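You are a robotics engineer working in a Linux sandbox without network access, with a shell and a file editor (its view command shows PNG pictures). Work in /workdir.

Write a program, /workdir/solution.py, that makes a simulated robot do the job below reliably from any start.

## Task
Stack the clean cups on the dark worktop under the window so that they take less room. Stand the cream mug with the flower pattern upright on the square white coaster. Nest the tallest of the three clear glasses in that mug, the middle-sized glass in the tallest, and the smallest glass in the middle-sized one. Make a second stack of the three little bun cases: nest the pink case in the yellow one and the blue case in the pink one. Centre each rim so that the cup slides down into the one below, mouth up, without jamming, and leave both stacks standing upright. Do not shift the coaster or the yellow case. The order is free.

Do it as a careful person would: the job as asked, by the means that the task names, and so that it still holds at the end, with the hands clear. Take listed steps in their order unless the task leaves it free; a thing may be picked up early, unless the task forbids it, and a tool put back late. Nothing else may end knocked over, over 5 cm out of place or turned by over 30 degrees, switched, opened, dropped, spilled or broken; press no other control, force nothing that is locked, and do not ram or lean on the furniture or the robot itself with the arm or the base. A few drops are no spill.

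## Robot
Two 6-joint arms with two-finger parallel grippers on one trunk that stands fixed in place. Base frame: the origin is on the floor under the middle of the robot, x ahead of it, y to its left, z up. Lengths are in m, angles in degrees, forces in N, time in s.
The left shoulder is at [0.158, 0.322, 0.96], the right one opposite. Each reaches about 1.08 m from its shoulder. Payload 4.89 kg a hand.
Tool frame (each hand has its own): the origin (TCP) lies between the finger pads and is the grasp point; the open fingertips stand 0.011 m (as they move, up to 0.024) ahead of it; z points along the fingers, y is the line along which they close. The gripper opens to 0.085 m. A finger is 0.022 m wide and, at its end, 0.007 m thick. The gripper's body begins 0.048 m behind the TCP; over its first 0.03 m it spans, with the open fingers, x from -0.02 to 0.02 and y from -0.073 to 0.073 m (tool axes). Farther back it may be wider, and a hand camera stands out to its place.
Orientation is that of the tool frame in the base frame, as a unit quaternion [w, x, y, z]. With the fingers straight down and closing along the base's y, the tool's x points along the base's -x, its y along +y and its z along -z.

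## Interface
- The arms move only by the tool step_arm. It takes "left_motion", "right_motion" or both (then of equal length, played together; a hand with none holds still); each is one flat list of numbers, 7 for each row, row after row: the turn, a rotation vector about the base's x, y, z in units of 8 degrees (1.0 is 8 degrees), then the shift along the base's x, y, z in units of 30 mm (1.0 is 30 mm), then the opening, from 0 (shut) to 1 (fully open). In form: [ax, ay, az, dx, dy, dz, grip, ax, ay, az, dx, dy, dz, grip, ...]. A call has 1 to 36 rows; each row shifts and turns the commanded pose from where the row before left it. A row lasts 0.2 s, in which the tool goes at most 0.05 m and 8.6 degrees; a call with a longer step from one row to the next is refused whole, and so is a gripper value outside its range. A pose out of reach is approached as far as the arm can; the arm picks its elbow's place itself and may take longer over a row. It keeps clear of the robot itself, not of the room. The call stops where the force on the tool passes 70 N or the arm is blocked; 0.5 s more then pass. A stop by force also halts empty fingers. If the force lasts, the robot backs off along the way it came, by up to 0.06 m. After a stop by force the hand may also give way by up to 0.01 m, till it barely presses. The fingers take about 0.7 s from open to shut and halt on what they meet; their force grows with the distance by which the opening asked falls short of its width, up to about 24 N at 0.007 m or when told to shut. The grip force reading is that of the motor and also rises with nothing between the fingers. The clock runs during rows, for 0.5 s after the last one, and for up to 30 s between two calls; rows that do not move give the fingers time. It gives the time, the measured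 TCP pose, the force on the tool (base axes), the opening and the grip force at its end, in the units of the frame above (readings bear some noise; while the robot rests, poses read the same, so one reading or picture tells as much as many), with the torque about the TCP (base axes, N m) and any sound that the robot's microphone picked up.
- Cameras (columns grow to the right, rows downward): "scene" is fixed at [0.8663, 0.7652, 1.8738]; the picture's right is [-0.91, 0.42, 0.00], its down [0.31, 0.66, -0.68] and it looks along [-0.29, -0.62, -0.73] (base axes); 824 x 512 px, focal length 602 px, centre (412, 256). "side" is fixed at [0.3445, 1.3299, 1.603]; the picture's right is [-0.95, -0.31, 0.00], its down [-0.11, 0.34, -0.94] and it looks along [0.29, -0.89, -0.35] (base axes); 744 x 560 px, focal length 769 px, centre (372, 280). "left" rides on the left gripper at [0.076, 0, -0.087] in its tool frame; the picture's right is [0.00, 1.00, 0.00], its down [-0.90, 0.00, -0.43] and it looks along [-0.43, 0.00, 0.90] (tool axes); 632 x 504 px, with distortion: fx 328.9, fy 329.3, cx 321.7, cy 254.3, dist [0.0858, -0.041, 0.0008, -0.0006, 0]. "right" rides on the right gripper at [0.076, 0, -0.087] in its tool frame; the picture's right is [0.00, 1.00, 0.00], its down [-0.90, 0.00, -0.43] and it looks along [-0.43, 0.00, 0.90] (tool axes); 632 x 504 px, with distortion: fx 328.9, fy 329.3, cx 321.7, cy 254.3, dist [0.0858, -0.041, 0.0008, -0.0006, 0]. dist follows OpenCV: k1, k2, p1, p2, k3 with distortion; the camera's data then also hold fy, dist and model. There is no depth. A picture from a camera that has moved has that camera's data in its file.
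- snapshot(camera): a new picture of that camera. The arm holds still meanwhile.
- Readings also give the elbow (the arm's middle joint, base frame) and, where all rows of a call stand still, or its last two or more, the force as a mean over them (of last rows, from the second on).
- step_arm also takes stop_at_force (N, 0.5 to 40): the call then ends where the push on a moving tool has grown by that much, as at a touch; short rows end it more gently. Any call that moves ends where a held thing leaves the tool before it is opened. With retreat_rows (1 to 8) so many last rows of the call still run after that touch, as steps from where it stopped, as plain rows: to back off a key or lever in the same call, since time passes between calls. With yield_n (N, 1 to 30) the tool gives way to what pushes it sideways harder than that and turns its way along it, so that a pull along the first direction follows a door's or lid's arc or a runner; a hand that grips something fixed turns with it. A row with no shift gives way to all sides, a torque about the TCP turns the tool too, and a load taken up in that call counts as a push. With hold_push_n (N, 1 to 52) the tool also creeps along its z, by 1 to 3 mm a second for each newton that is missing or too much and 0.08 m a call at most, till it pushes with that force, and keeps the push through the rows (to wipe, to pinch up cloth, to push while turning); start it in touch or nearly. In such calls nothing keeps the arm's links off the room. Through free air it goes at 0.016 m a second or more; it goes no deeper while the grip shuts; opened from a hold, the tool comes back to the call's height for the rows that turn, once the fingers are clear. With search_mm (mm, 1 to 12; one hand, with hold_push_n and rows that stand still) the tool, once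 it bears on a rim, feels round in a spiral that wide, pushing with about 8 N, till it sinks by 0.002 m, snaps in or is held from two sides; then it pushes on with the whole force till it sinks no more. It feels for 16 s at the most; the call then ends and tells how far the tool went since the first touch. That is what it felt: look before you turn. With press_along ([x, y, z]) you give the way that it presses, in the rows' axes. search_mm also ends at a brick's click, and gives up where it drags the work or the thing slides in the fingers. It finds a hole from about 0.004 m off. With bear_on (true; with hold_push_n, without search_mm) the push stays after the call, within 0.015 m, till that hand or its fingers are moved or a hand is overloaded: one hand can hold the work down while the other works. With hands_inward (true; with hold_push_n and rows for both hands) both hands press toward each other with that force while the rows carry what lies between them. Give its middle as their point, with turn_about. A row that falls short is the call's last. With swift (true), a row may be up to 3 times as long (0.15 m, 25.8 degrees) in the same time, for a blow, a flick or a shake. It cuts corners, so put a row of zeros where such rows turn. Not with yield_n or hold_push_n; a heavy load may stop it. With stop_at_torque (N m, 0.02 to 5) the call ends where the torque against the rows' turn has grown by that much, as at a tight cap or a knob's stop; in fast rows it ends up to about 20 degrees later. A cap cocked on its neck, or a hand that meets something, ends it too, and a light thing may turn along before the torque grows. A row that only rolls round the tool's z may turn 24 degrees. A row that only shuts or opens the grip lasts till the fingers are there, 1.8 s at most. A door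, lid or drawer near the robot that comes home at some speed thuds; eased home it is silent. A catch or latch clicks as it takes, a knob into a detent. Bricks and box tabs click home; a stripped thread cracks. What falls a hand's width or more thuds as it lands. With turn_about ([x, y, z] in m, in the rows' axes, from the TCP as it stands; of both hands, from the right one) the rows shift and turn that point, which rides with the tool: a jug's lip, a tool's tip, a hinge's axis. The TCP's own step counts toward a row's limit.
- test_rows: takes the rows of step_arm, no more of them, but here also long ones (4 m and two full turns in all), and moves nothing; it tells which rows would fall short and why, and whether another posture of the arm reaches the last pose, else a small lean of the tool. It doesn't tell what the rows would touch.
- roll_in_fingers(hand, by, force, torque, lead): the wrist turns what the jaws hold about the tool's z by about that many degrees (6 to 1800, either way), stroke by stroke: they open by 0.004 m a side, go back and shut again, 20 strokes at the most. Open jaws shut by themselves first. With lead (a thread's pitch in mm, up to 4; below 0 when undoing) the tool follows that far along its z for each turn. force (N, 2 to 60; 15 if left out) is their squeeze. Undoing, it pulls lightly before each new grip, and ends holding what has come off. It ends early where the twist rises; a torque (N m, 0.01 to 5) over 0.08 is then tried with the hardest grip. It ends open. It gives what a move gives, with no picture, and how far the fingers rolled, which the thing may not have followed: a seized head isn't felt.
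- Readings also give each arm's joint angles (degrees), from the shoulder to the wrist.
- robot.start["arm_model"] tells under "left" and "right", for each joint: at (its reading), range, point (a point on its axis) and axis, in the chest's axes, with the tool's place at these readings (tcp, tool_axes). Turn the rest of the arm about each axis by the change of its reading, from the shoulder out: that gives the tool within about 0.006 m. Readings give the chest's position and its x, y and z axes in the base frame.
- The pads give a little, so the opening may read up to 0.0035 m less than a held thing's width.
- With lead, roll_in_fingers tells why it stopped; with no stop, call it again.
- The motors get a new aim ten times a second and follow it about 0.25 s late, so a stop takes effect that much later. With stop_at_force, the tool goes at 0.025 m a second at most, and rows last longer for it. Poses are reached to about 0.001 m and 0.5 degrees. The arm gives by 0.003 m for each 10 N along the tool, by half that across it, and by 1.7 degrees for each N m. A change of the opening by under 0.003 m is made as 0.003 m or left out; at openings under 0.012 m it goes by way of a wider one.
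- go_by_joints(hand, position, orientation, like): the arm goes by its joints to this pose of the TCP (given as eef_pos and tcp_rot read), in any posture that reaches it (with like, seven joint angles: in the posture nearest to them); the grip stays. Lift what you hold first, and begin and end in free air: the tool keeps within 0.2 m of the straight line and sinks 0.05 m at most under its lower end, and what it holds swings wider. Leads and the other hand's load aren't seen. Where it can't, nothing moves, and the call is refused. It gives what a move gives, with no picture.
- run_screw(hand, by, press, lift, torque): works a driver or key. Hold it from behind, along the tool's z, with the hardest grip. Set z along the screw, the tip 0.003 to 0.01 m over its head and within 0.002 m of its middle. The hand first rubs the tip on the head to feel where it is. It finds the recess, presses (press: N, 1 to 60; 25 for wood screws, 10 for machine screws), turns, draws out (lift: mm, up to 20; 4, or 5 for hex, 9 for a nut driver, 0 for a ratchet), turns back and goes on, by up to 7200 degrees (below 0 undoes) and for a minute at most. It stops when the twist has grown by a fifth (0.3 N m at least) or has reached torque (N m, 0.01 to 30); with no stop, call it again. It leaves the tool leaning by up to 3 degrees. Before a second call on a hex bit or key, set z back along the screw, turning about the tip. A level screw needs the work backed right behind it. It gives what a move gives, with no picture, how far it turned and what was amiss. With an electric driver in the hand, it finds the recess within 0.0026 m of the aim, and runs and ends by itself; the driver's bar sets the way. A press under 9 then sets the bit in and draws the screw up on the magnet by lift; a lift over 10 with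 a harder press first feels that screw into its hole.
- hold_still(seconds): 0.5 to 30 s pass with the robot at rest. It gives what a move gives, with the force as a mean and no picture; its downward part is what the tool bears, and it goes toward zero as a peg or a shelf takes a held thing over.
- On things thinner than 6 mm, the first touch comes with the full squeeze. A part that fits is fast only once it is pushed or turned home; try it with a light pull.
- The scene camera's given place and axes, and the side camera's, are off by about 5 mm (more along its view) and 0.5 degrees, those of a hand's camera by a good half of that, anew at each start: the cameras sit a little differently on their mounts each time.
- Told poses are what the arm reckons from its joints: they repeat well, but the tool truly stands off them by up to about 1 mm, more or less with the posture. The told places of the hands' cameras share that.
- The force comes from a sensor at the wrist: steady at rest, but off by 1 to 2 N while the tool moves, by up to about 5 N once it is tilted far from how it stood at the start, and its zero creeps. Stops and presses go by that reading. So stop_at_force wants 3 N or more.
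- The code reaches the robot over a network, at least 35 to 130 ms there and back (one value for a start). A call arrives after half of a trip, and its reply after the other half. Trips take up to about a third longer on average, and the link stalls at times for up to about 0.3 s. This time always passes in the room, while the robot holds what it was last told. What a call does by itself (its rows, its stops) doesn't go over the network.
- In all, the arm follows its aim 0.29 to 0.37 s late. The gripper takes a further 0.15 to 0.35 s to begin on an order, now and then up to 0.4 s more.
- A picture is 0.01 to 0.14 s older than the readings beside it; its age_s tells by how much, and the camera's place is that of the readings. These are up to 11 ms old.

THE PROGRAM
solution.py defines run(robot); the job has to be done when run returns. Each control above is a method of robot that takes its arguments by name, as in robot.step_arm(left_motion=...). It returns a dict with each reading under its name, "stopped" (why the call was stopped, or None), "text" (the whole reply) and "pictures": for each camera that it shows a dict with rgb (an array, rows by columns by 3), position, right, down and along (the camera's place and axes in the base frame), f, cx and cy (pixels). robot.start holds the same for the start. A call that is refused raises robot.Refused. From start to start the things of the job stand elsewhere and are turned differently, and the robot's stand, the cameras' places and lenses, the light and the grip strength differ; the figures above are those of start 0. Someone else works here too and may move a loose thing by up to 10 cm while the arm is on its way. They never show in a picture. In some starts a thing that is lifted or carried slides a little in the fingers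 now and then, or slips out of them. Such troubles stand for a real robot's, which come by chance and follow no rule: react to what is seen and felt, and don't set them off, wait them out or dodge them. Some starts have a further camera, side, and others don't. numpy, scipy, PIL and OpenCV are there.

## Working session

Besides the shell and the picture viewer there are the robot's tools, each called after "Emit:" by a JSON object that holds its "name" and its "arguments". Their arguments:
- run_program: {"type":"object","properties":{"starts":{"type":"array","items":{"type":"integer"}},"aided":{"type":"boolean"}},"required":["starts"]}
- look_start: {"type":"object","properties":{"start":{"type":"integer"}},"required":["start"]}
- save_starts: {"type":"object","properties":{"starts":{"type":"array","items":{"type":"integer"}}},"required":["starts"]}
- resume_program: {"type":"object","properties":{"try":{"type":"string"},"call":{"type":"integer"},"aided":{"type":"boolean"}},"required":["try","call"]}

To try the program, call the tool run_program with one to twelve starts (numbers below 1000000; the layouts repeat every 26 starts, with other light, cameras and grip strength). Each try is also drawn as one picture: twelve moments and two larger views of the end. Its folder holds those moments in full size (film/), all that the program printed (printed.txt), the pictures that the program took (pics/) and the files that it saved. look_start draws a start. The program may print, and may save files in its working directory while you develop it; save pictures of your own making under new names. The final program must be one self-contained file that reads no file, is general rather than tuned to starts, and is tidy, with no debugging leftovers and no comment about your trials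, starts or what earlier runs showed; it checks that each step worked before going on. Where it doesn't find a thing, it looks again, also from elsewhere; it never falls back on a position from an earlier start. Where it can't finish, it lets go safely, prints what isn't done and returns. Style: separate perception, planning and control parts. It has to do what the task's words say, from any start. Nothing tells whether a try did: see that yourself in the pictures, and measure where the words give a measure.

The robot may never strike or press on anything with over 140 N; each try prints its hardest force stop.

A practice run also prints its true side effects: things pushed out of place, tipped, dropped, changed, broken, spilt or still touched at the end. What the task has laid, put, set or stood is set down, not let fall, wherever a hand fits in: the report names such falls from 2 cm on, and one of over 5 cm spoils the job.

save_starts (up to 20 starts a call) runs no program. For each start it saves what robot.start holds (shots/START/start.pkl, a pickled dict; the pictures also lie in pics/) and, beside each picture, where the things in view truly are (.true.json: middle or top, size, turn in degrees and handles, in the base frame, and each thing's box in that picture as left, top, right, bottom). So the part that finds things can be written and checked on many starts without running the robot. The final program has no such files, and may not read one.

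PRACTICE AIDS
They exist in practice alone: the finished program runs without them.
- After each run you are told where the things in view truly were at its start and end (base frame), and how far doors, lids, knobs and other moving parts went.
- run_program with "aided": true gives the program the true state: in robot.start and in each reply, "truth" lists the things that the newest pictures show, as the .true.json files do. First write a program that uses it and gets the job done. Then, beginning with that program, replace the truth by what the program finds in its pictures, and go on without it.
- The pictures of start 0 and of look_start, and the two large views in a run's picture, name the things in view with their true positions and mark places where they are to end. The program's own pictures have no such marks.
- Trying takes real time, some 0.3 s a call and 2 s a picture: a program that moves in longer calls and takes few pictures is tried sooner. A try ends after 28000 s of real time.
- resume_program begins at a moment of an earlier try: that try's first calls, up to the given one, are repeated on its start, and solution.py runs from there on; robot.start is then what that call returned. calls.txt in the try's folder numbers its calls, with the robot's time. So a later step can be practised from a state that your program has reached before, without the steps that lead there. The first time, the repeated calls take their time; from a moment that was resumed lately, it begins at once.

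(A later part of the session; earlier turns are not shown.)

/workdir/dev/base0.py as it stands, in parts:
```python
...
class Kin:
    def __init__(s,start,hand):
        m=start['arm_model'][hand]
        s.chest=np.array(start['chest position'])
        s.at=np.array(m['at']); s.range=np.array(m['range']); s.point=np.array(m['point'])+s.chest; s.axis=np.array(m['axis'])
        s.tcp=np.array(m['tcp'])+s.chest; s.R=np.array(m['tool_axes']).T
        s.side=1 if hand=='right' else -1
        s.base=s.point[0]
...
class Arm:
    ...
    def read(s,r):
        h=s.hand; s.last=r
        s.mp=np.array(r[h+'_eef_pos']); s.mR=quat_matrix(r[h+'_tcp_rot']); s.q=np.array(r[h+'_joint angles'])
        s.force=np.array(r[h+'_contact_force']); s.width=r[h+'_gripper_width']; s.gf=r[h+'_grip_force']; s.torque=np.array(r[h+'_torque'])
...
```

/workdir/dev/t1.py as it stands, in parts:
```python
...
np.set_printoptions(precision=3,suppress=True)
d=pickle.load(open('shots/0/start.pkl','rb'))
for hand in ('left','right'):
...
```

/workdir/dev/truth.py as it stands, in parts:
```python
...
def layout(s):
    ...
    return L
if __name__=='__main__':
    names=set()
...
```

View /workdir/dev/z.jpg

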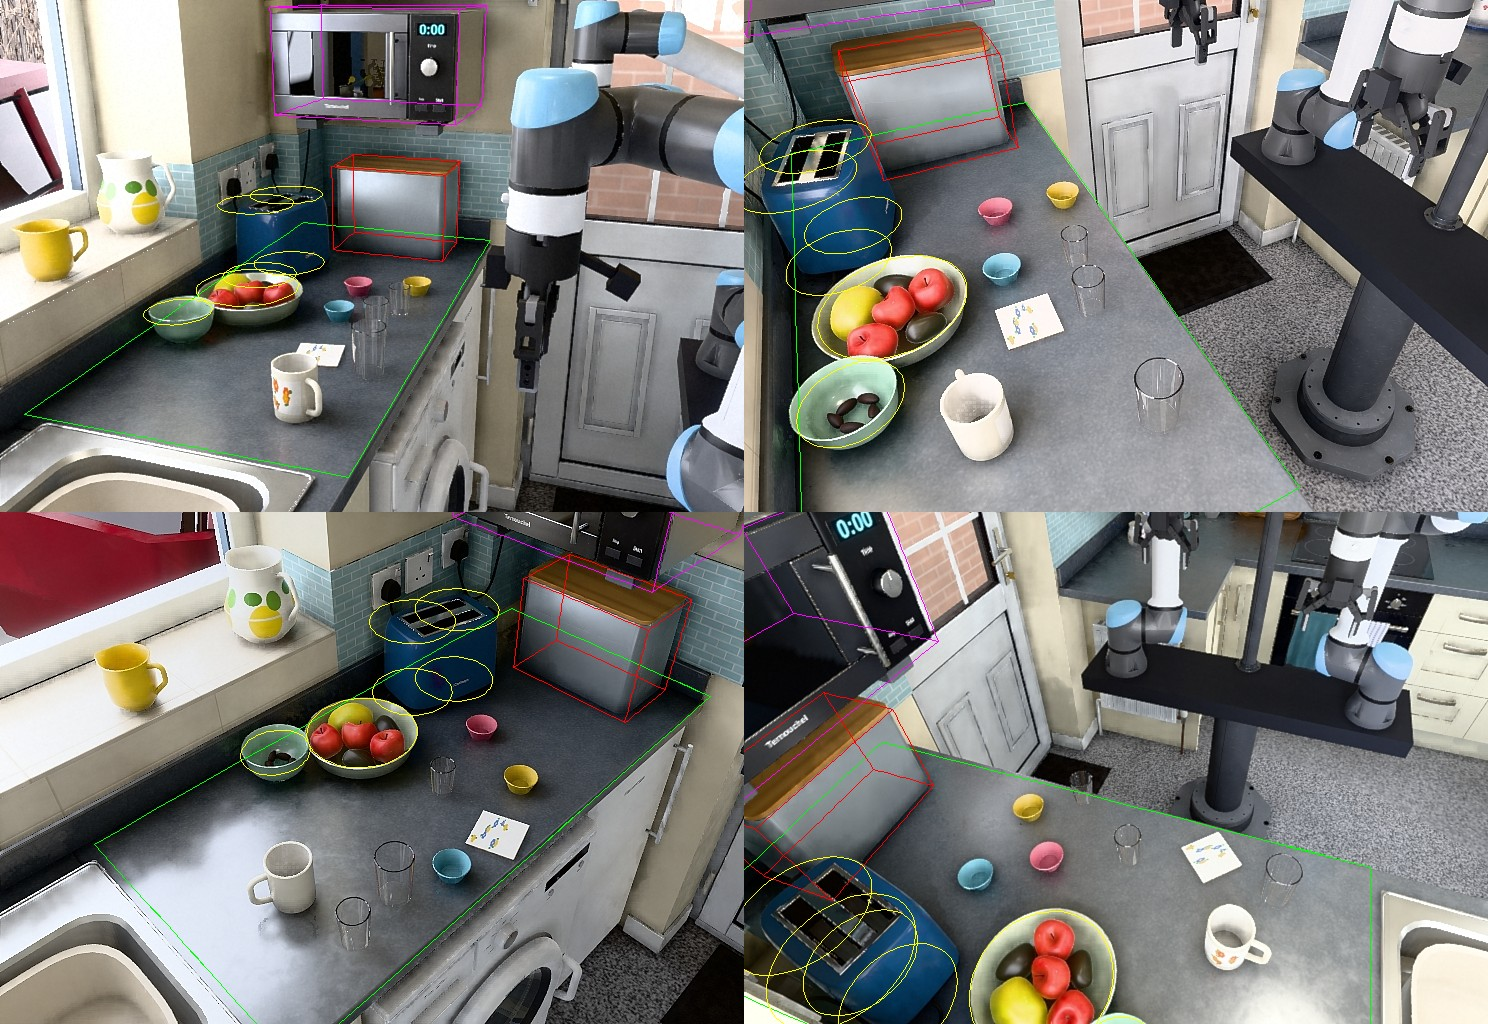

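```bash
mkdir -p /workdir/src; cd /workdir; cat > src/10_head.py <<'E'
"""Nest the glasses in the mug on the coaster, and the bun cases in one another.

The hands work tilted forward with the camera on top, so that the camera looks
straight down into the cup between the fingers.  The glass stack is built from
the inside out, which keeps the last slide of each glass short, and is then
stood on the coaster as a whole.

Parts: the model of things and room, perception, planning, control, the job.
Lengths are in metres and angles in degrees, all in the robot's base frame.
"""
from dataclasses import dataclass

import cv2
import numpy as np
from scipy import ndimage, optimize
from scipy.spatial.transform import Rotation

UP = np.array([0.0, 0.0, 1.0])


def unit(vectors):
    return vectors / np.linalg.norm(vectors, axis=-1, keepdims=True)


def bearing(angle):
    """Level unit vectors at the given angles from the x axis."""
    angle = np.radians(angle)
    return np.stack([np.cos(angle), np.sin(angle), np.zeros_like(angle)], -1)


def at_height(xy, z):
    return np.array([xy[0], xy[1], z], float)


def gap(a, b):
    """Level distance between two points."""
    return float(np.hypot(a[0] - b[0], a[1] - b[1]))


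E
cat > src/20_model.py <<'E'
# ======================================================================
# Model: the things and the room
# ======================================================================

WORKTOP = 0.910


@dataclass(frozen=True)
class Shape:
    kind: str
    height: float
    width: float        # across the rim, as the fingers meet it
    seat: float = 0.0   # from its foot up to the foot of what stands in or on it
    rim: float = 0.0    # radius of the circle that its rim draws in a picture
    depths: tuple = ()  # how far below the rim the fingers may reach, best first
    weight: float = 0.0


BUN_CASE = Shape("case", 0.031, 0.0680, 0.013, 0.0325, (0.011,), 0.1)
SHAPES = {
    "coaster": Shape("coaster", 0.005, 0.0950, 0.005),
    "mug": Shape("mug", 0.098, 0.0796, 0.006, 0.0370, (0.020, 0.010), 3.0),
    "tall glass": Shape("glass", 0.100, 0.0676, 0.009, 0.0315, (0.014,), 2.6),
    "middle glass": Shape("glass", 0.080, 0.0556, 0.009, 0.0255, (0.007,), 1.7),
    "small glass": Shape("glass", 0.070, 0.0497, 0.009, 0.0225, (0.011,), 1.2),
    "yellow case": BUN_CASE,
    "pink case": BUN_CASE,
    "blue case": BUN_CASE,
}
HANDLE_SPOKES = (0.050, 0.068)  # where the mug's handle is, from the mug's axis
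HANDLE_RADIUS = 0.011
HANDLE_SPAN = (0.022, 0.086)    # its lowest and highest point over the mug's foot

# The kitchen, measured from the middle of the fruit bowl.
BOWL_RADIUS, BOWL_RIM = 0.115, 0.975
FREE_WORKTOP = ((-0.43, -0.48), (0.14, 0.53))
KITCHEN_POSTS = (  # x, y, radius, top
    (0.000, 0.000, BOWL_RADIUS + 0.003, BOWL_RIM + 0.003),  # fruit bowl
    (0.000, 0.000, 0.100, 1.020),                           # fruit
    (0.090, 0.170, 0.080, 0.980),                           # small bowl
    (0.090, -0.240, 0.095, 1.100),                          # toaster
    (0.055, -0.350, 0.095, 1.100),
)
KITCHEN_BOXES = (  # lowest and highest corner
    ((-0.43, -0.75, 0.000), (0.20, 1.50, WORKTOP)),  # worktop
    ((-0.34, -0.70, WORKTOP), (0.00, -0.49, 1.150)),  # bread bin
    ((-0.39, -0.70, 1.303), (0.09, -0.35, 1.600)),   # microwave
    ((-0.37, -0.70, 1.275), (0.00, -0.36, 1.310)),   # its brackets
    ((-0.35, -0.40, 1.330), (-0.22, -0.31, 1.560)),  # its dial and handle
)


class Thing:
    """A thing of the job and where it is believed to be."""

    def __init__(self, name):
        self.name = name
        self.shape = SHAPES[name]
        self.xy = None
        self.yaw = 0.0       # of the mug's handle or the coaster's edges
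        self.support = None  # what it stands in or on, if not the bare worktop
        self.load = None     # what stands in or on it

    @property
    def foot(self):
        if self.support is None:
            return WORKTOP
        return self.support.foot + self.support.shape.seat

    @property
    def mouth(self):
        """The middle of its rim."""
        return at_height(self.xy, self.foot + self.shape.height)

    @property
    def stack(self):
        """Itself and all that it carries."""
        return [self] + (self.load.stack if self.load else [])

    @property
    def top(self):
        return max(thing.mouth[2] for thing in self.stack)

    def put(self, xy, support=None):
        if self.support is not None:
            self.support.load = None
        self.support = support
        if support is not None:
            support.load = self
        for thing in self.stack:
            thing.xy = np.array(xy[:2], float)

    def posts(self):
        """Upright cylinders (x, y, radius, top) that enclose it, the body first."""
        radius = self.shape.width * (0.65 if self.shape.kind == "coaster" else 0.5)
        posts = [(*self.xy, radius, self.mouth[2])]
        if self.shape.kind == "mug":
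            posts += [(*(self.xy + spoke * bearing(self.yaw)[:2]), HANDLE_RADIUS,
                       self.foot + HANDLE_SPAN[1]) for spoke in HANDLE_SPOKES]
        return posts


class World:
    """All that is known of the worktop."""

    def __init__(self):
        self.things = {name: Thing(name) for name in SHAPES}
        self.bowl = None

    def __getitem__(self, name):
        return self.things[name]

    def obstacles(self, without=(), open_to=()):
        """The room less some things, and less the bodies of those that are worked on."""
        posts = [(x + self.bowl[0], y + self.bowl[1], radius, top)
                 for x, y, radius, top in KITCHEN_POSTS]
        for thing in self.things.values():
            if thing.xy is not None and thing not in without:
                posts += thing.posts()[1 if thing in open_to else 0:]
        return Obstacles(np.array(posts), np.array(KITCHEN_BOXES) + at_height(self.bowl, 0))

    def on_worktop(self, xy, margin):
        low, high = np.array(FREE_WORKTOP) + self.bowl
        return np.all((xy >= low + margin) & (xy <= high - margin), axis=-1)


@dataclass
class Obstacles:
    posts: np.ndarray
    boxes: np.ndarray

    def clearance(self, balls):
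        """The least distance from sets of balls (..., n, [x, y, z, radius])."""
        balls = balls.astype(np.float32)
        x, y, z, radius = np.moveaxis(balls, -1, 0)
        least = np.full(x.shape, np.inf, np.float32)
        for px, py, size, top in self.posts.tolist():
            aside = np.maximum(np.sqrt((x - px) ** 2 + (y - py) ** 2) - size, 0)
            least = np.minimum(least, aside ** 2 + np.maximum(z - top, 0) ** 2)
        for low, high in self.boxes.tolist():
            least = np.minimum(least, sum((v - np.clip(v, a, b)) ** 2
                                          for v, a, b in zip((x, y, z), low, high)))
        return (np.sqrt(least) - radius).min(-1)


E
cat > src/40_plan.py <<'E'
# ======================================================================
# Planning: reach, clearance and the choice of grips and paths
# ======================================================================

FULL_OPENING = 0.085
PAD_HALF_WIDTH = 0.011
HOVER = 0.045            # how far over a grip or a release the hand looks down
LEAST_CLEARANCE = 0.004
GOOD_CLEARANCE = 0.020
TILTS = (45, 38, 52, 30, 58)
SWINGS = np.arange(-56.0, 57.0, 4.0)  # headings tried, from the line to the shoulder


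def tool_axes(heading, tilt):
    """The tool leaning forward from straight down, jaws level, camera on top."""
    ahead, tilt = bearing(np.asarray(heading, float)), np.radians(tilt)
    x = np.cos(tilt) * ahead + np.sin(tilt) * UP
    z = np.sin(tilt) * ahead - np.cos(tilt) * UP
    return np.stack([x, np.cross(z, x), z], -1)


def fingertip(opening):
    """How far the fingertips stand ahead of the TCP; they swing out as they shut."""
    link, spread = 0.05715, 0.0376
    swing = spread - (FULL_OPENING - opening) / 2
    return 0.011 + np.sqrt(link ** 2 - swing ** 2) - np.sqrt(link ** 2 - spread ** 2)


def lowest_corner(opening):
    """The point midway between the pads' lowest corners, in tool axes."""
    return np.array([-PAD_HALF_WIDTH, 0.0, fingertip(opening)])


def hand_balls(opening):
    """Balls (x, y, z, radius) in tool axes that enclose the hand."""
    tip, side = fingertip(opening), opening / 2
    balls = []
    for sign in (-1, 1):
        for x in (-1, 1):
            balls += [(0.008 * x, sign * (side + 0.0035), tip - back, 0.0045)
                      for back in (0.003, 0.013, 0.023, 0.033)]
            balls += [(0.008 * x, sign * (side + 0.014), tip - 0.042, 0.010)]
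            balls += [(0.008 * x, sign * y, z, 0.014)
                      for y in (0.010, 0.035, 0.060) for z in (-0.060, -0.085)]
        balls += [(-0.050, 0.010 * sign, z, 0.016) for z in (-0.096, -0.120)]
    balls += [(0.0, 0.0, z, 0.046) for z in (-0.115, -0.150, -0.185)]
    balls += [(0.082, 0.0, -0.100, 0.026)]
    return np.array(balls)


def cup_balls(cup, mouths, yaws):
    """Balls that enclose the foot of a carried cup, and a mug's handle."""
    shape, size = cup.shape, 0.005
    spokes = bearing(np.arange(0.0, 360.0, 22.5)) * (shape.width / 2 - size)
    points = mouths[..., None, :] + spokes + (size - shape.height) * UP
    balls = [np.concatenate([points, np.full(points.shape[:-1] + (1,), size)], -1)]
    if shape.kind == "mug":
        for spoke in HANDLE_SPOKES:
            for z in np.linspace(HANDLE_SPAN[0] + HANDLE_RADIUS, HANDLE_SPAN[1] - HANDLE_RADIUS, 3):
                point = mouths + spoke * bearing(yaws) + (z - shape.height) * UP
                size = np.full(point.shape[:-1] + (1,), HANDLE_RADIUS)
                balls.append(np.concatenate([point, size], -1)[..., None, :])
    return np.concatenate(balls, -2)


class Kinematics:
    """One arm with its elbow up; all methods take arrays of poses."""

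    UPPER_ARM, FOREARM, SIDE_STEP, WRIST, TOOL = 0.425, 0.392, 0.134, 0.100, 0.242
    LEAST_BEND = 14.0

    def __init__(self, start, hand):
        model = start["arm_model"][hand]
        self.hand = hand
        self.side = 1.0 if hand == "right" else -1.0
        self.base = np.array(start["chest position"]) + model["point"][0]
        self.limits = np.array(model["range"]) + [2.5, -2.5]
        self.limits[2] = 0.0
        self.limits[3, 0] = self.LEAST_BEND

    def heading_to(self, xy):
        return np.degrees(np.arctan2(xy[1] - self.base[1], xy[0] - self.base[0]))

    def inverse(self, position, axes):
        """Joint angles for tool poses, and whether these lie within the limits."""
        y, z = axes[..., 1], axes[..., 2]
        wrist = position - self.TOOL * z - self.base
        span = np.maximum(np.hypot(wrist[..., 0], wrist[..., 1]), self.SIDE_STEP)
        pan = np.arctan2(wrist[..., 1], wrist[..., 0]) - self.side * np.arcsin(self.SIDE_STEP / span)
        ahead = bearing(np.degrees(pan))
        left = np.cross(UP, ahead)
        link = unit(np.cross(z, left))
        knuckle = wrist - self.WRIST * link
        out, up = (knuckle * ahead).sum(-1), knuckle[..., 2]
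        a, b = self.UPPER_ARM, self.FOREARM
        bend = np.arccos(np.clip((out ** 2 + up ** 2 - a * a - b * b) / (2 * a * b), -1, 1))
        lean = np.arctan2(out, up) - np.arctan2(b * np.sin(bend), a + b * np.cos(bend))
        pitch = np.arctan2(link[..., 2], (link * ahead).sum(-1))
        splay = np.arccos(self.side * (z * left).sum(-1))
        level = np.cross(link, z)
        roll = np.arctan2((np.cross(level, y) * z).sum(-1), (level * y).sum(-1))
        joints = np.degrees(np.stack([self.side * pan, lean, 0 * pan, bend, lean + bend + pitch,
                                      splay, self.side * roll], -1))
        return joints, np.all((joints >= self.limits[:, 0]) & (joints <= self.limits[:, 1]), -1)

    def forward(self, joints):
        """Tool position and axes, and balls that enclose the forearm and the wrist."""
        pan, lean, _, bend, pitch, splay, roll = np.radians(np.moveaxis(joints, -1, 0))[..., None]
        ahead = bearing(np.degrees(self.side * pan[..., 0]))
        left = np.cross(UP, ahead)
        inward = self.side * left
        elbow = self.base + self.UPPER_ARM * (np.sin(lean) * ahead + np.cos(lean) * UP)
        knuckle = elbow + self.FOREARM * (np.sin(lean + bend) * ahead + np.cos(lean + bend) * UP)
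        link = np.cos(pitch - lean - bend) * ahead + np.sin(pitch - lean - bend) * UP
        z = np.sin(splay) * np.cross(left, link) + np.cos(splay) * inward
        level = np.cross(link, z)
        y = np.cos(roll) * level + self.side * np.sin(roll) * np.cross(z, level)
        bend_point = knuckle + self.SIDE_STEP * inward
        wrist = bend_point + self.WRIST * link
        points = [knuckle + step * inward for step in (-0.015, 0.030, 0.080)]
        points += [knuckle + share * (elbow - knuckle) for share in (0.12, 0.25, 0.5)]
        points += [bend_point + step * link for step in (-0.020, 0.040)]
        points += [wrist + step * z for step in (-0.020, 0.020)]
        points = np.stack(points, -2)
        balls = np.concatenate([points, np.full(points.shape[:-1] + (1,), 0.048)], -1)
        return wrist + self.TOOL * z, np.stack([np.cross(y, z), y, z], -1), balls

    def clearance(self, joints, opening, obstacles):
        position, axes, arm = self.forward(joints)
        local = hand_balls(opening)
        points = position[..., None, :] + local[:, :3] @ np.swapaxes(axes, -1, -2)
        radii = np.broadcast_to(local[:, 3:], points.shape[:-1] + (1,))
        return obstacles.clearance(np.concatenate([np.concatenate([points, radii], -1), arm], -2))

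    def assess(self, position, axes, opening, obstacles):
        """Joint angles and clearance of tool poses; -1 where they are out of reach."""
        axes = np.broadcast_to(axes, position.shape + (3,))
        joints, reached = self.inverse(position, axes)
        return joints, np.where(reached, self.clearance(joints, opening, obstacles), -1.0)


@dataclass
class Grip:
    """How a hand holds a cup: across the rim, between the pads' lowest corners."""
    shape: Shape
    tilt: float
    depth: float

    def __post_init__(self):
        slope = np.tan(np.radians(self.tilt))
        ahead = self.depth * (1 / slope - slope) / 4
        self.mouth = lowest_corner(self.closed) + [ahead, 0, self.depth] @ tool_axes(0, self.tilt)

    @property
    def closed(self):
        """The opening while the cup is held; a bun case gives a little."""
        return self.shape.width - (0.007 if self.shape.kind == "case" else 0.0)

    @property
    def wide(self):
        return min(self.shape.width + 0.014, FULL_OPENING)

    def pose(self, mouth, heading):
        """The tool pose that has the middle of the cup's rim at the given point."""
        axes = tool_axes(heading, self.tilt)
        return mouth - axes @ self.mouth, axes

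    def lowest(self, support):
        """The height of the rim once the cup is seated or the fingers meet the rim below."""
        if support is None:
            return WORKTOP + self.shape.height
        seated = support.foot + support.shape.seat + self.shape.height
        return max(seated, support.mouth[2] + self.depth)


@dataclass
class Transfer:
    """Take the cup and set it in or on the support, or else down at a free spot."""
    cup: Thing
    support: Thing
    spot: np.ndarray
    arm: Kinematics
    grip: Grip
    pick_heading: float
    place_heading: float
    cost: float

    @property
    def goal(self):
        return self.spot if self.support is None else self.support.xy

    @property
    def entry(self):
        return entry_height(self.cup, self.support)


def entry_height(cup, support):
    """The height of a cup's rim while its foot passes just over the support."""
    return (WORKTOP if support is None else support.mouth[2]) + cup.shape.height + 0.013


def crowding(clearance):
    """The cost of little clearance."""
    cost = 8.0 * (np.maximum(GOOD_CLEARANCE - clearance, 0) / GOOD_CLEARANCE) ** 2
    return np.where(clearance < LEAST_CLEARANCE, np.inf, cost)


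class Planner:
    def __init__(self, world, arms):
        self.world = world
        self.arms = arms

    def stances(self, arm, grip, xy, heights, obstacles):
        """For each heading over a place: its cost, and which way the wrist is rolled."""
        headings = arm.heading_to(xy) + SWINGS
        mouths = np.array([at_height(xy, z) for z in heights])[:, None]
        joints, clearance = arm.assess(*grip.pose(mouths, headings), grip.wide, obstacles)
        stretch = np.maximum(40.0 - joints[..., 3].min(0), 0) / 18.0
        roll = np.sign(joints[..., 6])
        cost = crowding(clearance.min(0)) + stretch ** 2 + (SWINGS / 35.0) ** 2 + 0.7 * (roll[0] < 0)
        return headings, np.where(np.all(roll == roll[0], 0), cost, np.inf), roll[0]

    def transfer(self, cup, support=None, spot=None):
        """The best way for either arm to move the cup, or None."""
        goal = spot if support is None else support.xy
        at_pick = self.world.obstacles(open_to=cup.stack)
        at_place = self.world.obstacles(without=cup.stack, open_to=[support])
        options = []
        for arm in self.arms:
            for tilt in TILTS:
                for rank, depth in enumerate(cup.shape.depths):
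                    grip = Grip(cup.shape, tilt, depth)
                    rim, lowest = cup.mouth[2], grip.lowest(support)
                    picks, pick_cost, pick_roll = self.stances(
                        arm, grip, cup.xy, (rim, rim + HOVER), at_pick)
                    if not np.isfinite(pick_cost).any():
                        continue
                    places, place_cost, place_roll = self.stances(
                        arm, grip, goal, (lowest, lowest + HOVER, entry_height(cup, support)), at_place)
                    cost = pick_cost[:, None] + place_cost + ((tilt - 44) / 10) ** 2 + 1.5 * rank
                    cost[pick_roll[:, None] != place_roll] = np.inf
                    yaws = cup.yaw + places - picks[:, None]
                    cost += self.handle_cost(cup, at_height(goal, lowest), yaws, at_place)
                    for index in np.argsort(cost, axis=None)[:3]:
                        i, j = np.unravel_index(index, cost.shape)
                        if np.isfinite(cost[i, j]):
                            options.append(Transfer(cup, support, spot, arm, grip,
                                                    picks[i], places[j], cost[i, j]))
        options.sort(key=lambda option: option.cost)
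        return next((o for o in options[:10] if self.carry(o, cup.mouth, o.pick_heading)), None)

    @staticmethod
    def handle_cost(cup, mouth, yaws, obstacles):
        if cup.shape.kind != "mug":
            return 0.0
        balls = cup_balls(cup, np.broadcast_to(mouth, yaws.shape + (3,)), yaws)
        return crowding(obstacles.clearance(balls[..., -6:, :]) + 0.004)

    def carry(self, plan, start, heading):
        """Waypoints (rim's middle, heading) to just over the goal, no higher than need be."""
        cup, grip = plan.cup, plan.grip
        obstacles = self.world.obstacles(without=cup.stack)
        shares = np.linspace(0, 1, int(gap(start, plan.goal) / 0.015) + 2)
        track = start[:2] + shares[:, None] * (plan.goal - start[:2])
        headings = heading + shares * (plan.place_heading - heading)
        heights = plan.entry + 0.012 * np.arange(-9, 11)
        heights = heights[heights >= WORKTOP + cup.shape.height + 0.012]
        mouths = np.zeros((len(heights), len(track), 3))
        mouths[..., :2], mouths[..., 2] = track, heights[:, None]
        _, for_arm = plan.arm.assess(*grip.pose(mouths, headings), grip.closed, obstacles)
        yaws = np.broadcast_to(cup.yaw + headings - plan.pick_heading, mouths.shape[:-1])
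        for_cup = obstacles.clearance(cup_balls(cup, mouths, yaws))
        for margin in (0.012, LEAST_CLEARANCE):
            free = (np.minimum(for_arm, for_cup) >= margin) & (heights[:, None] >= start[2] - 0.006)
            level, path = 0, []
            for step in range(len(track) - 1):
                levels = level + np.flatnonzero(free[level:, step] & free[level:, step + 1])
                if not levels.size:
                    break
                level = levels[0]
                path += [(mouths[level, k], headings[k]) for k in (step, step + 1)]
            else:
                return path
        return None

    def travel(self, arm, joints, opening, position, axes):
        """Joint angles, closely spaced, that take the empty hand to a pose, or None."""
        obstacles = self.world.obstacles()
        goal, reached = arm.inverse(position, axes)
        if not reached:
            return None
        routes = [[joints, goal]]
        for height, back in ((1.09, 0.0), (1.13, 0.08), (1.16, 0.2)):
            leave, arrive = (self.raised(arm, q, height, back) for q in (joints, goal))
            routes.append([joints, leave, arrive, goal])
        best, most = None, LEAST_CLEARANCE
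        for route in routes:
            path = joint_path(arm, route)
            clearance = arm.clearance(path, opening, obstacles)
            if clearance.min() >= min(0.035, clearance[0] - 0.001, clearance[-1] - 0.001):
                return path
            if clearance[1:].min() > most:
                best, most = path, clearance[1:].min()
        return best

    @staticmethod
    def raised(arm, joints, height, back):
        """The same pose lifted clear of the cups, drawn in as far as the reach demands."""
        position, axes, _ = arm.forward(joints)
        inward = -bearing(arm.heading_to(position))
        points = at_height(position, max(position[2], height)) + np.arange(back, 0.3, 0.02)[:, None] * inward
        found, _ = arm.inverse(points, np.broadcast_to(axes, (len(points), 3, 3)))
        lifted = found[np.argmax(found[:, 3] > 25.0)]
        lifted[6] = joints[6]
        return lifted


def joint_path(arm, route):
    """Joint angles along a route, so close together that each step fits in a row."""
    path = [route[0]]
    for start, end in zip(route, route[1:]):
        position, axes, _ = arm.forward(np.linspace(start, end, 13))
        shift = np.linalg.norm(np.diff(position, axis=0), axis=1).max()
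        turn = np.degrees(Rotation.from_matrix(axes[1:] @ np.swapaxes(axes[:-1], 1, 2)).magnitude()).max()
        steps = int(np.ceil(12 * max(shift / 0.030, turn / 7.5) - 0.05))
        path += list(np.linspace(start, end, steps + 1)[1:])
    return np.array(path if len(path) > 1 else [route[0], route[-1]])


E
cat > dev/tplan.py <<'E'
import sys,pickle,time,glob; sys.path.insert(0,'/workdir/dev')
exec(''.join(open(f).read() for f in ['src/10_head.py','src/20_model.py','src/40_plan.py']))
from truth import layout
np.set_printoptions(precision=3,suppress=True,linewidth=200)
d=pickle.load(open('shots/0/start.pkl','rb'))
arms=[Kinematics(d,h) for h in ('left','right')]
for a in arms:
    q=np.array(d[a.hand+'_joint angles']); p,R,_=a.forward(q); print(p,d[a.hand+'_eef_pos'],a.inverse(p,R))
    q=q+[5,10,0,-20,40,-20,100]; p,R,_=a.forward(q); print(q,a.inverse(p,R))
NM={'mug':'mug','coaster':'coaster','tall':'tall glass','mid':'middle glass','small':'small glass','yellow':'yellow case','pink':'pink case','blue':'blue case'}
def mkworld(s):
    L=layout(s); w=World()
    for k,n in NM.items(): w[n].xy=L[k]
    w['mug'].yaw=L['mugyaw']
    xs=[L[k][0] for k in NM]
    e={0:.685,1:.635,2:.635,3:.685,4:.735,5:.685,6:.735,7:.685,8:.685,9:.635,10:.635,11:.735,12:.735,13:.685,14:.635,15:.685,16:.735,17:.685,18:.685,19:.635,20:.735,21:.735,22:.685,23:.685,24:.635,25:.685}[s]
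    w.bowl=np.array([e+.43,-.13]); return w
STEPS=[('small glass','middle glass'),('middle glass','tall glass'),('tall glass','mug'),('pink case','yellow case'),('blue case','pink case'),('mug','coaster')]
if __name__=='__main__':
  for s in range(26):
    w=mkworld(s); P=Planner(w,arms); out=[]; t=time.time()
    for a,b in STEPS:
        pl=P.transfer(w[a],w[b])
        if pl:
            path=P.carry(pl,w[a].mouth,pl.pick_heading)
            out.append(f"{pl.arm.hand[0].upper()}{pl.grip.tilt} {pl.pick_heading-pl.arm.heading_to(w[a].xy):+3.0f} {pl.place_heading-pl.arm.heading_to(w[b].xy):+3.0f} c{pl.cost:4.1f} h{100*(path[-1][0][2]-w[a].mouth[2]):2.0f}")
            w[a].yaw+=pl.place_heading-pl.pick_heading
        else: out.append('      NONE           ')
        w[a].put(w[b].xy,w[b])
    print(f'{s:2d}',' | '.join(out),f'{time.time()-t:.1f}')
E
python3 dev/tplan.py
```

```text
[0.411 0.581 1.235] [0.4109, 0.5812, 1.2355] (array([-45. , -15.6,   0. ,  89.6,  73.9,  90. , -45. ]), np.True_)
[-40.   -5.6   0.   69.6 113.9  70.   55. ] (array([-40. ,  -5.6,   0. ,  69.6, 113.9,  70. ,  55. ]), np.True_)
[ 0.419 -0.223  1.288] [0.4189, -0.2227, 1.2875] (array([  9.7, -10.1,   0. ,  77.4,  67.3,  90. ,   9.8]), np.True_)
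[ 14.7  -0.1   0.   57.4 107.3  70.  109.8] (array([ 14.7,  -0.1,   0. ,  57.4, 107.3,  70. , 109.8]), np.True_)
 0 R45  +0  +0 c 0.0 h 9 | R45  +0  +0 c 0.0 h11 | L45  +0  +0 c 0.0 h11 | R45  +0  +0 c 0.0 h 4 | R45  +0  +0 c 0.0 h 6 | L45  +0  -4 c 0.0 h 2 0.2
 1 R45  +0  +4 c 0.0 h 9 | R45  +4  +0 c 0.0 h11 | L45  +0  +0 c 0.0 h11 | R45  +0  +0 c 0.0 h 4 | R45  +0  +0 c 0.0 h 6 | L45  +0  -4 c 0.0 h 2 0.2
 2 L45  -4  +0 c 0.0 h12 | L45  +0  +0 c 0.0 h11 | L45  +0  +0 c 0.5 h11 | R45  +0  +0 c 0.0 h 4 | R45  +0  +0 c 0.0 h 6 | R45  +4  +0 c 0.6 h 2 0.2
 3 R45  +0  +0 c 0.0 h 9 | L45  +0  +0 c 0.0 h11 | L52  +0  -4 c 0.9 h11 | R45  +0  +0 c 0.0 h 4 | R45  +0  +0 c 0.0 h 6 | L52 -28  -4 c 1.6 h 2 0.2
 4 R45  +0  +0 c 0.0 h 9 | L45  -4  +0 c 0.0 h11 | L45  +0  -4 c 0.5 h11 | R45  +0  +0 c 0.0 h 4 | R45  +4  +0 c 0.0 h 6 | L45 -44  +0 c 2.6 h 2 0.2
 5 L45  +0  +0 c 0.0 h 9 | R45  +0  +0 c 0.0 h11 | L45  +0  +0 c 0.0 h11 | R45  +4  +0 c 0.0 h 4 | R45  +0  +0 c 0.0 h 6 | L45  -4  -4 c 0.0 h 2 0.2
 6 R45  +0  +0 c 0.0 h 9 | R45  +0  +4 c 0.0 h11 | L45  +0  -4 c 0.5 h11 | R45  +4  +0 c 0.0 h 4 | R38  +4  +0 c 0.4 h 6 | L52 -44  -4 c 4.8 h 2 0.2
 7 R45  +0  +0 c 0.0 h 9 | R45  +0  +4 c 0.0 h11 | L45  +0  +0 c 0.0 h11 | R45  +0  +0 c 0.0 h 4 | R45  +0  +0 c 0.0 h 6 | L45  +0  -4 c 0.2 h 2 0.2
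 8 R45  +0  +0 c 0.0 h 9 | R45  +0  +0 c 0.0 h11 | L45  +0  +0 c 0.0 h11 | R45  +0  +0 c 0.1 h 4 | R45  +0  +0 c 0.0 h 6 | L45  +0  -4 c 0.0 h 2 0.2
 9 L45  +0  +0 c 0.0 h 9 | L45  +0  +0 c 0.0 h11 | L45  +0  +0 c 0.0 h11 | R45  +0  +0 c 0.0 h 4 | R45  +0  +0 c 0.0 h 6 | L45 -16  +0 c 0.3 h 2 0.2
10 R45  +0  +0 c 0.0 h 9 | R45  +0  +0 c 0.0 h11 | L45  +0  +0 c 0.0 h11 | R45  +0  +0 c 0.0 h 4 | R45  +0  +0 c 0.0 h 6 | L45  +0  -4 c 0.0 h 2 0.2
11 R45  +0  +0 c 0.0 h 9 | R45  +0  +0 c 0.0 h11 | L45  +0  -4 c 0.0 h11 | R45  +4  +0 c 0.0 h 4 | R45  +4  +0 c 0.0 h 6 | L45  -4  -4 c 0.2 h 2 0.2
12 L45  -4  -4 c 0.0 h 9 | L38  +0  +0 c 0.4 h11 | L45  +0  +0 c 0.0 h11 | R45  +4  +0 c 0.0 h 4 | R45  +4  +0 c 0.0 h 6 | L45  +0  -4 c 0.0 h 2 0.2
13 R45  +0  +0 c 0.0 h 9 | L45  +0  +0 c 0.0 h11 | L45  +0  +0 c 0.0 h11 | R45  +0  +0 c 0.0 h 4 | R45  +0  +0 c 0.0 h 6 | L45  +0  -4 c 0.2 h 2 0.2
14 R45  +0  +0 c 0.0 h 9 | L45  +0  +0 c 0.0 h11 | L45  +0  +0 c 0.5 h11 | R45  +0  +0 c 0.0 h 4 | R45  +0  +0 c 0.0 h 6 | L45 -56  +0 c 2.9 h 2 0.2
15 L45  +0  +0 c 0.0 h 9 | L45  +0  +0 c 0.0 h11 | L52  +0  -4 c 1.5 h11 | R45  +0  +0 c 0.0 h 4 | R45  +0  +0 c 0.0 h 6 | L52  -4  -4 c 0.8 h 2 0.2
16 R45  +0  +0 c 0.0 h 9 | L45  +0  -4 c 0.0 h11 | L45  -4  +0 c 0.0 h11 | R45  +4  +0 c 0.0 h 4 | R45  +4  +0 c 0.7 h 6 | L45  +0  -4 c 0.0 h 2 0.2
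17 R45  +0  +0 c 0.0 h 9 | L45  +0  +0 c 0.0 h11 | L45  +0  -4 c 0.0 h11 | R45  +0  +0 c 0.0 h 4 | R45  +4  +0 c 0.0 h 6 | L45  -8  -4 c 0.1 h 2 0.2
18 R45  +0  +0 c 0.0 h 9 | R45  +0  +0 c 0.0 h11 | L52  +0  -4 c 0.7 h11 | R45  +0  +0 c 0.0 h 4 | R45  +0  +0 c 0.0 h 6 | L45  -4  -4 c 0.1 h 2 0.2
19 L45  +0  +0 c 0.0 h 9 | R45  +4  +4 c 0.0 h11 | L45  +0  -4 c 0.0 h11 | R45  +0  +0 c 0.0 h 4 | R45  +0  +0 c 0.0 h 6 | L45  -4  -4 c 0.0 h 2 0.2
20 R38  +0  +4 c 0.4 h 9 | R38  +4  +0 c 0.6 h11 | L45  -4  +0 c 0.0 h11 | R45  +4  +0 c 0.0 h 4 | R45  +0  +0 c 0.0 h 6 | L52 +24 +20 c 4.3 h 2 0.2
21 L45 -12  +0 c 0.5 h 9 | L45  +0  +0 c 0.0 h11 | L45  +0  +0 c 0.0 h11 | R45  +0  +0 c 0.0 h 4 | R45  +0  +0 c 0.0 h 6 | L52  +0  -4 c 2.7 h 2 0.2
22 L45  +0  +0 c 0.0 h 9 | L45  +0  +0 c 0.0 h11 | L45  +0  -4 c 0.1 h11 | R45  +0  +0 c 0.0 h 4 | R45  +0  +0 c 0.0 h 6 | L45  -4  +0 c 0.0 h 2 0.2
23 L45  +0  +0 c 0.0 h 9 | L45  +0  -4 c 0.0 h11 | L45  -4  +0 c 0.0 h11 | R45  +0  +0 c 0.0 h 4 | R45  +0  +0 c 0.0 h 6 | L45  +0  +0 c 0.0 h 2 0.2
24 R45  +0  +0 c 0.0 h 9 | L45  +0  +0 c 0.0 h11 | L45  +0  +0 c 0.0 h11 | R45  +0  +0 c 0.0 h 4 | R45  +0  +0 c 0.0 h 6 | L45  +0  +0 c 0.0 h 2 0.2
25 L45  -4  +0 c 0.0 h 9 | L45  +0  +0 c 0.0 h11 | L45  +0  -4 c 0.0 h11 | R45  +0  +0 c 0.0 h 4 | R45  +0  +0 c 0.0 h 6 | L45  -4  -4 c 0.0 h 2 0.2
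```

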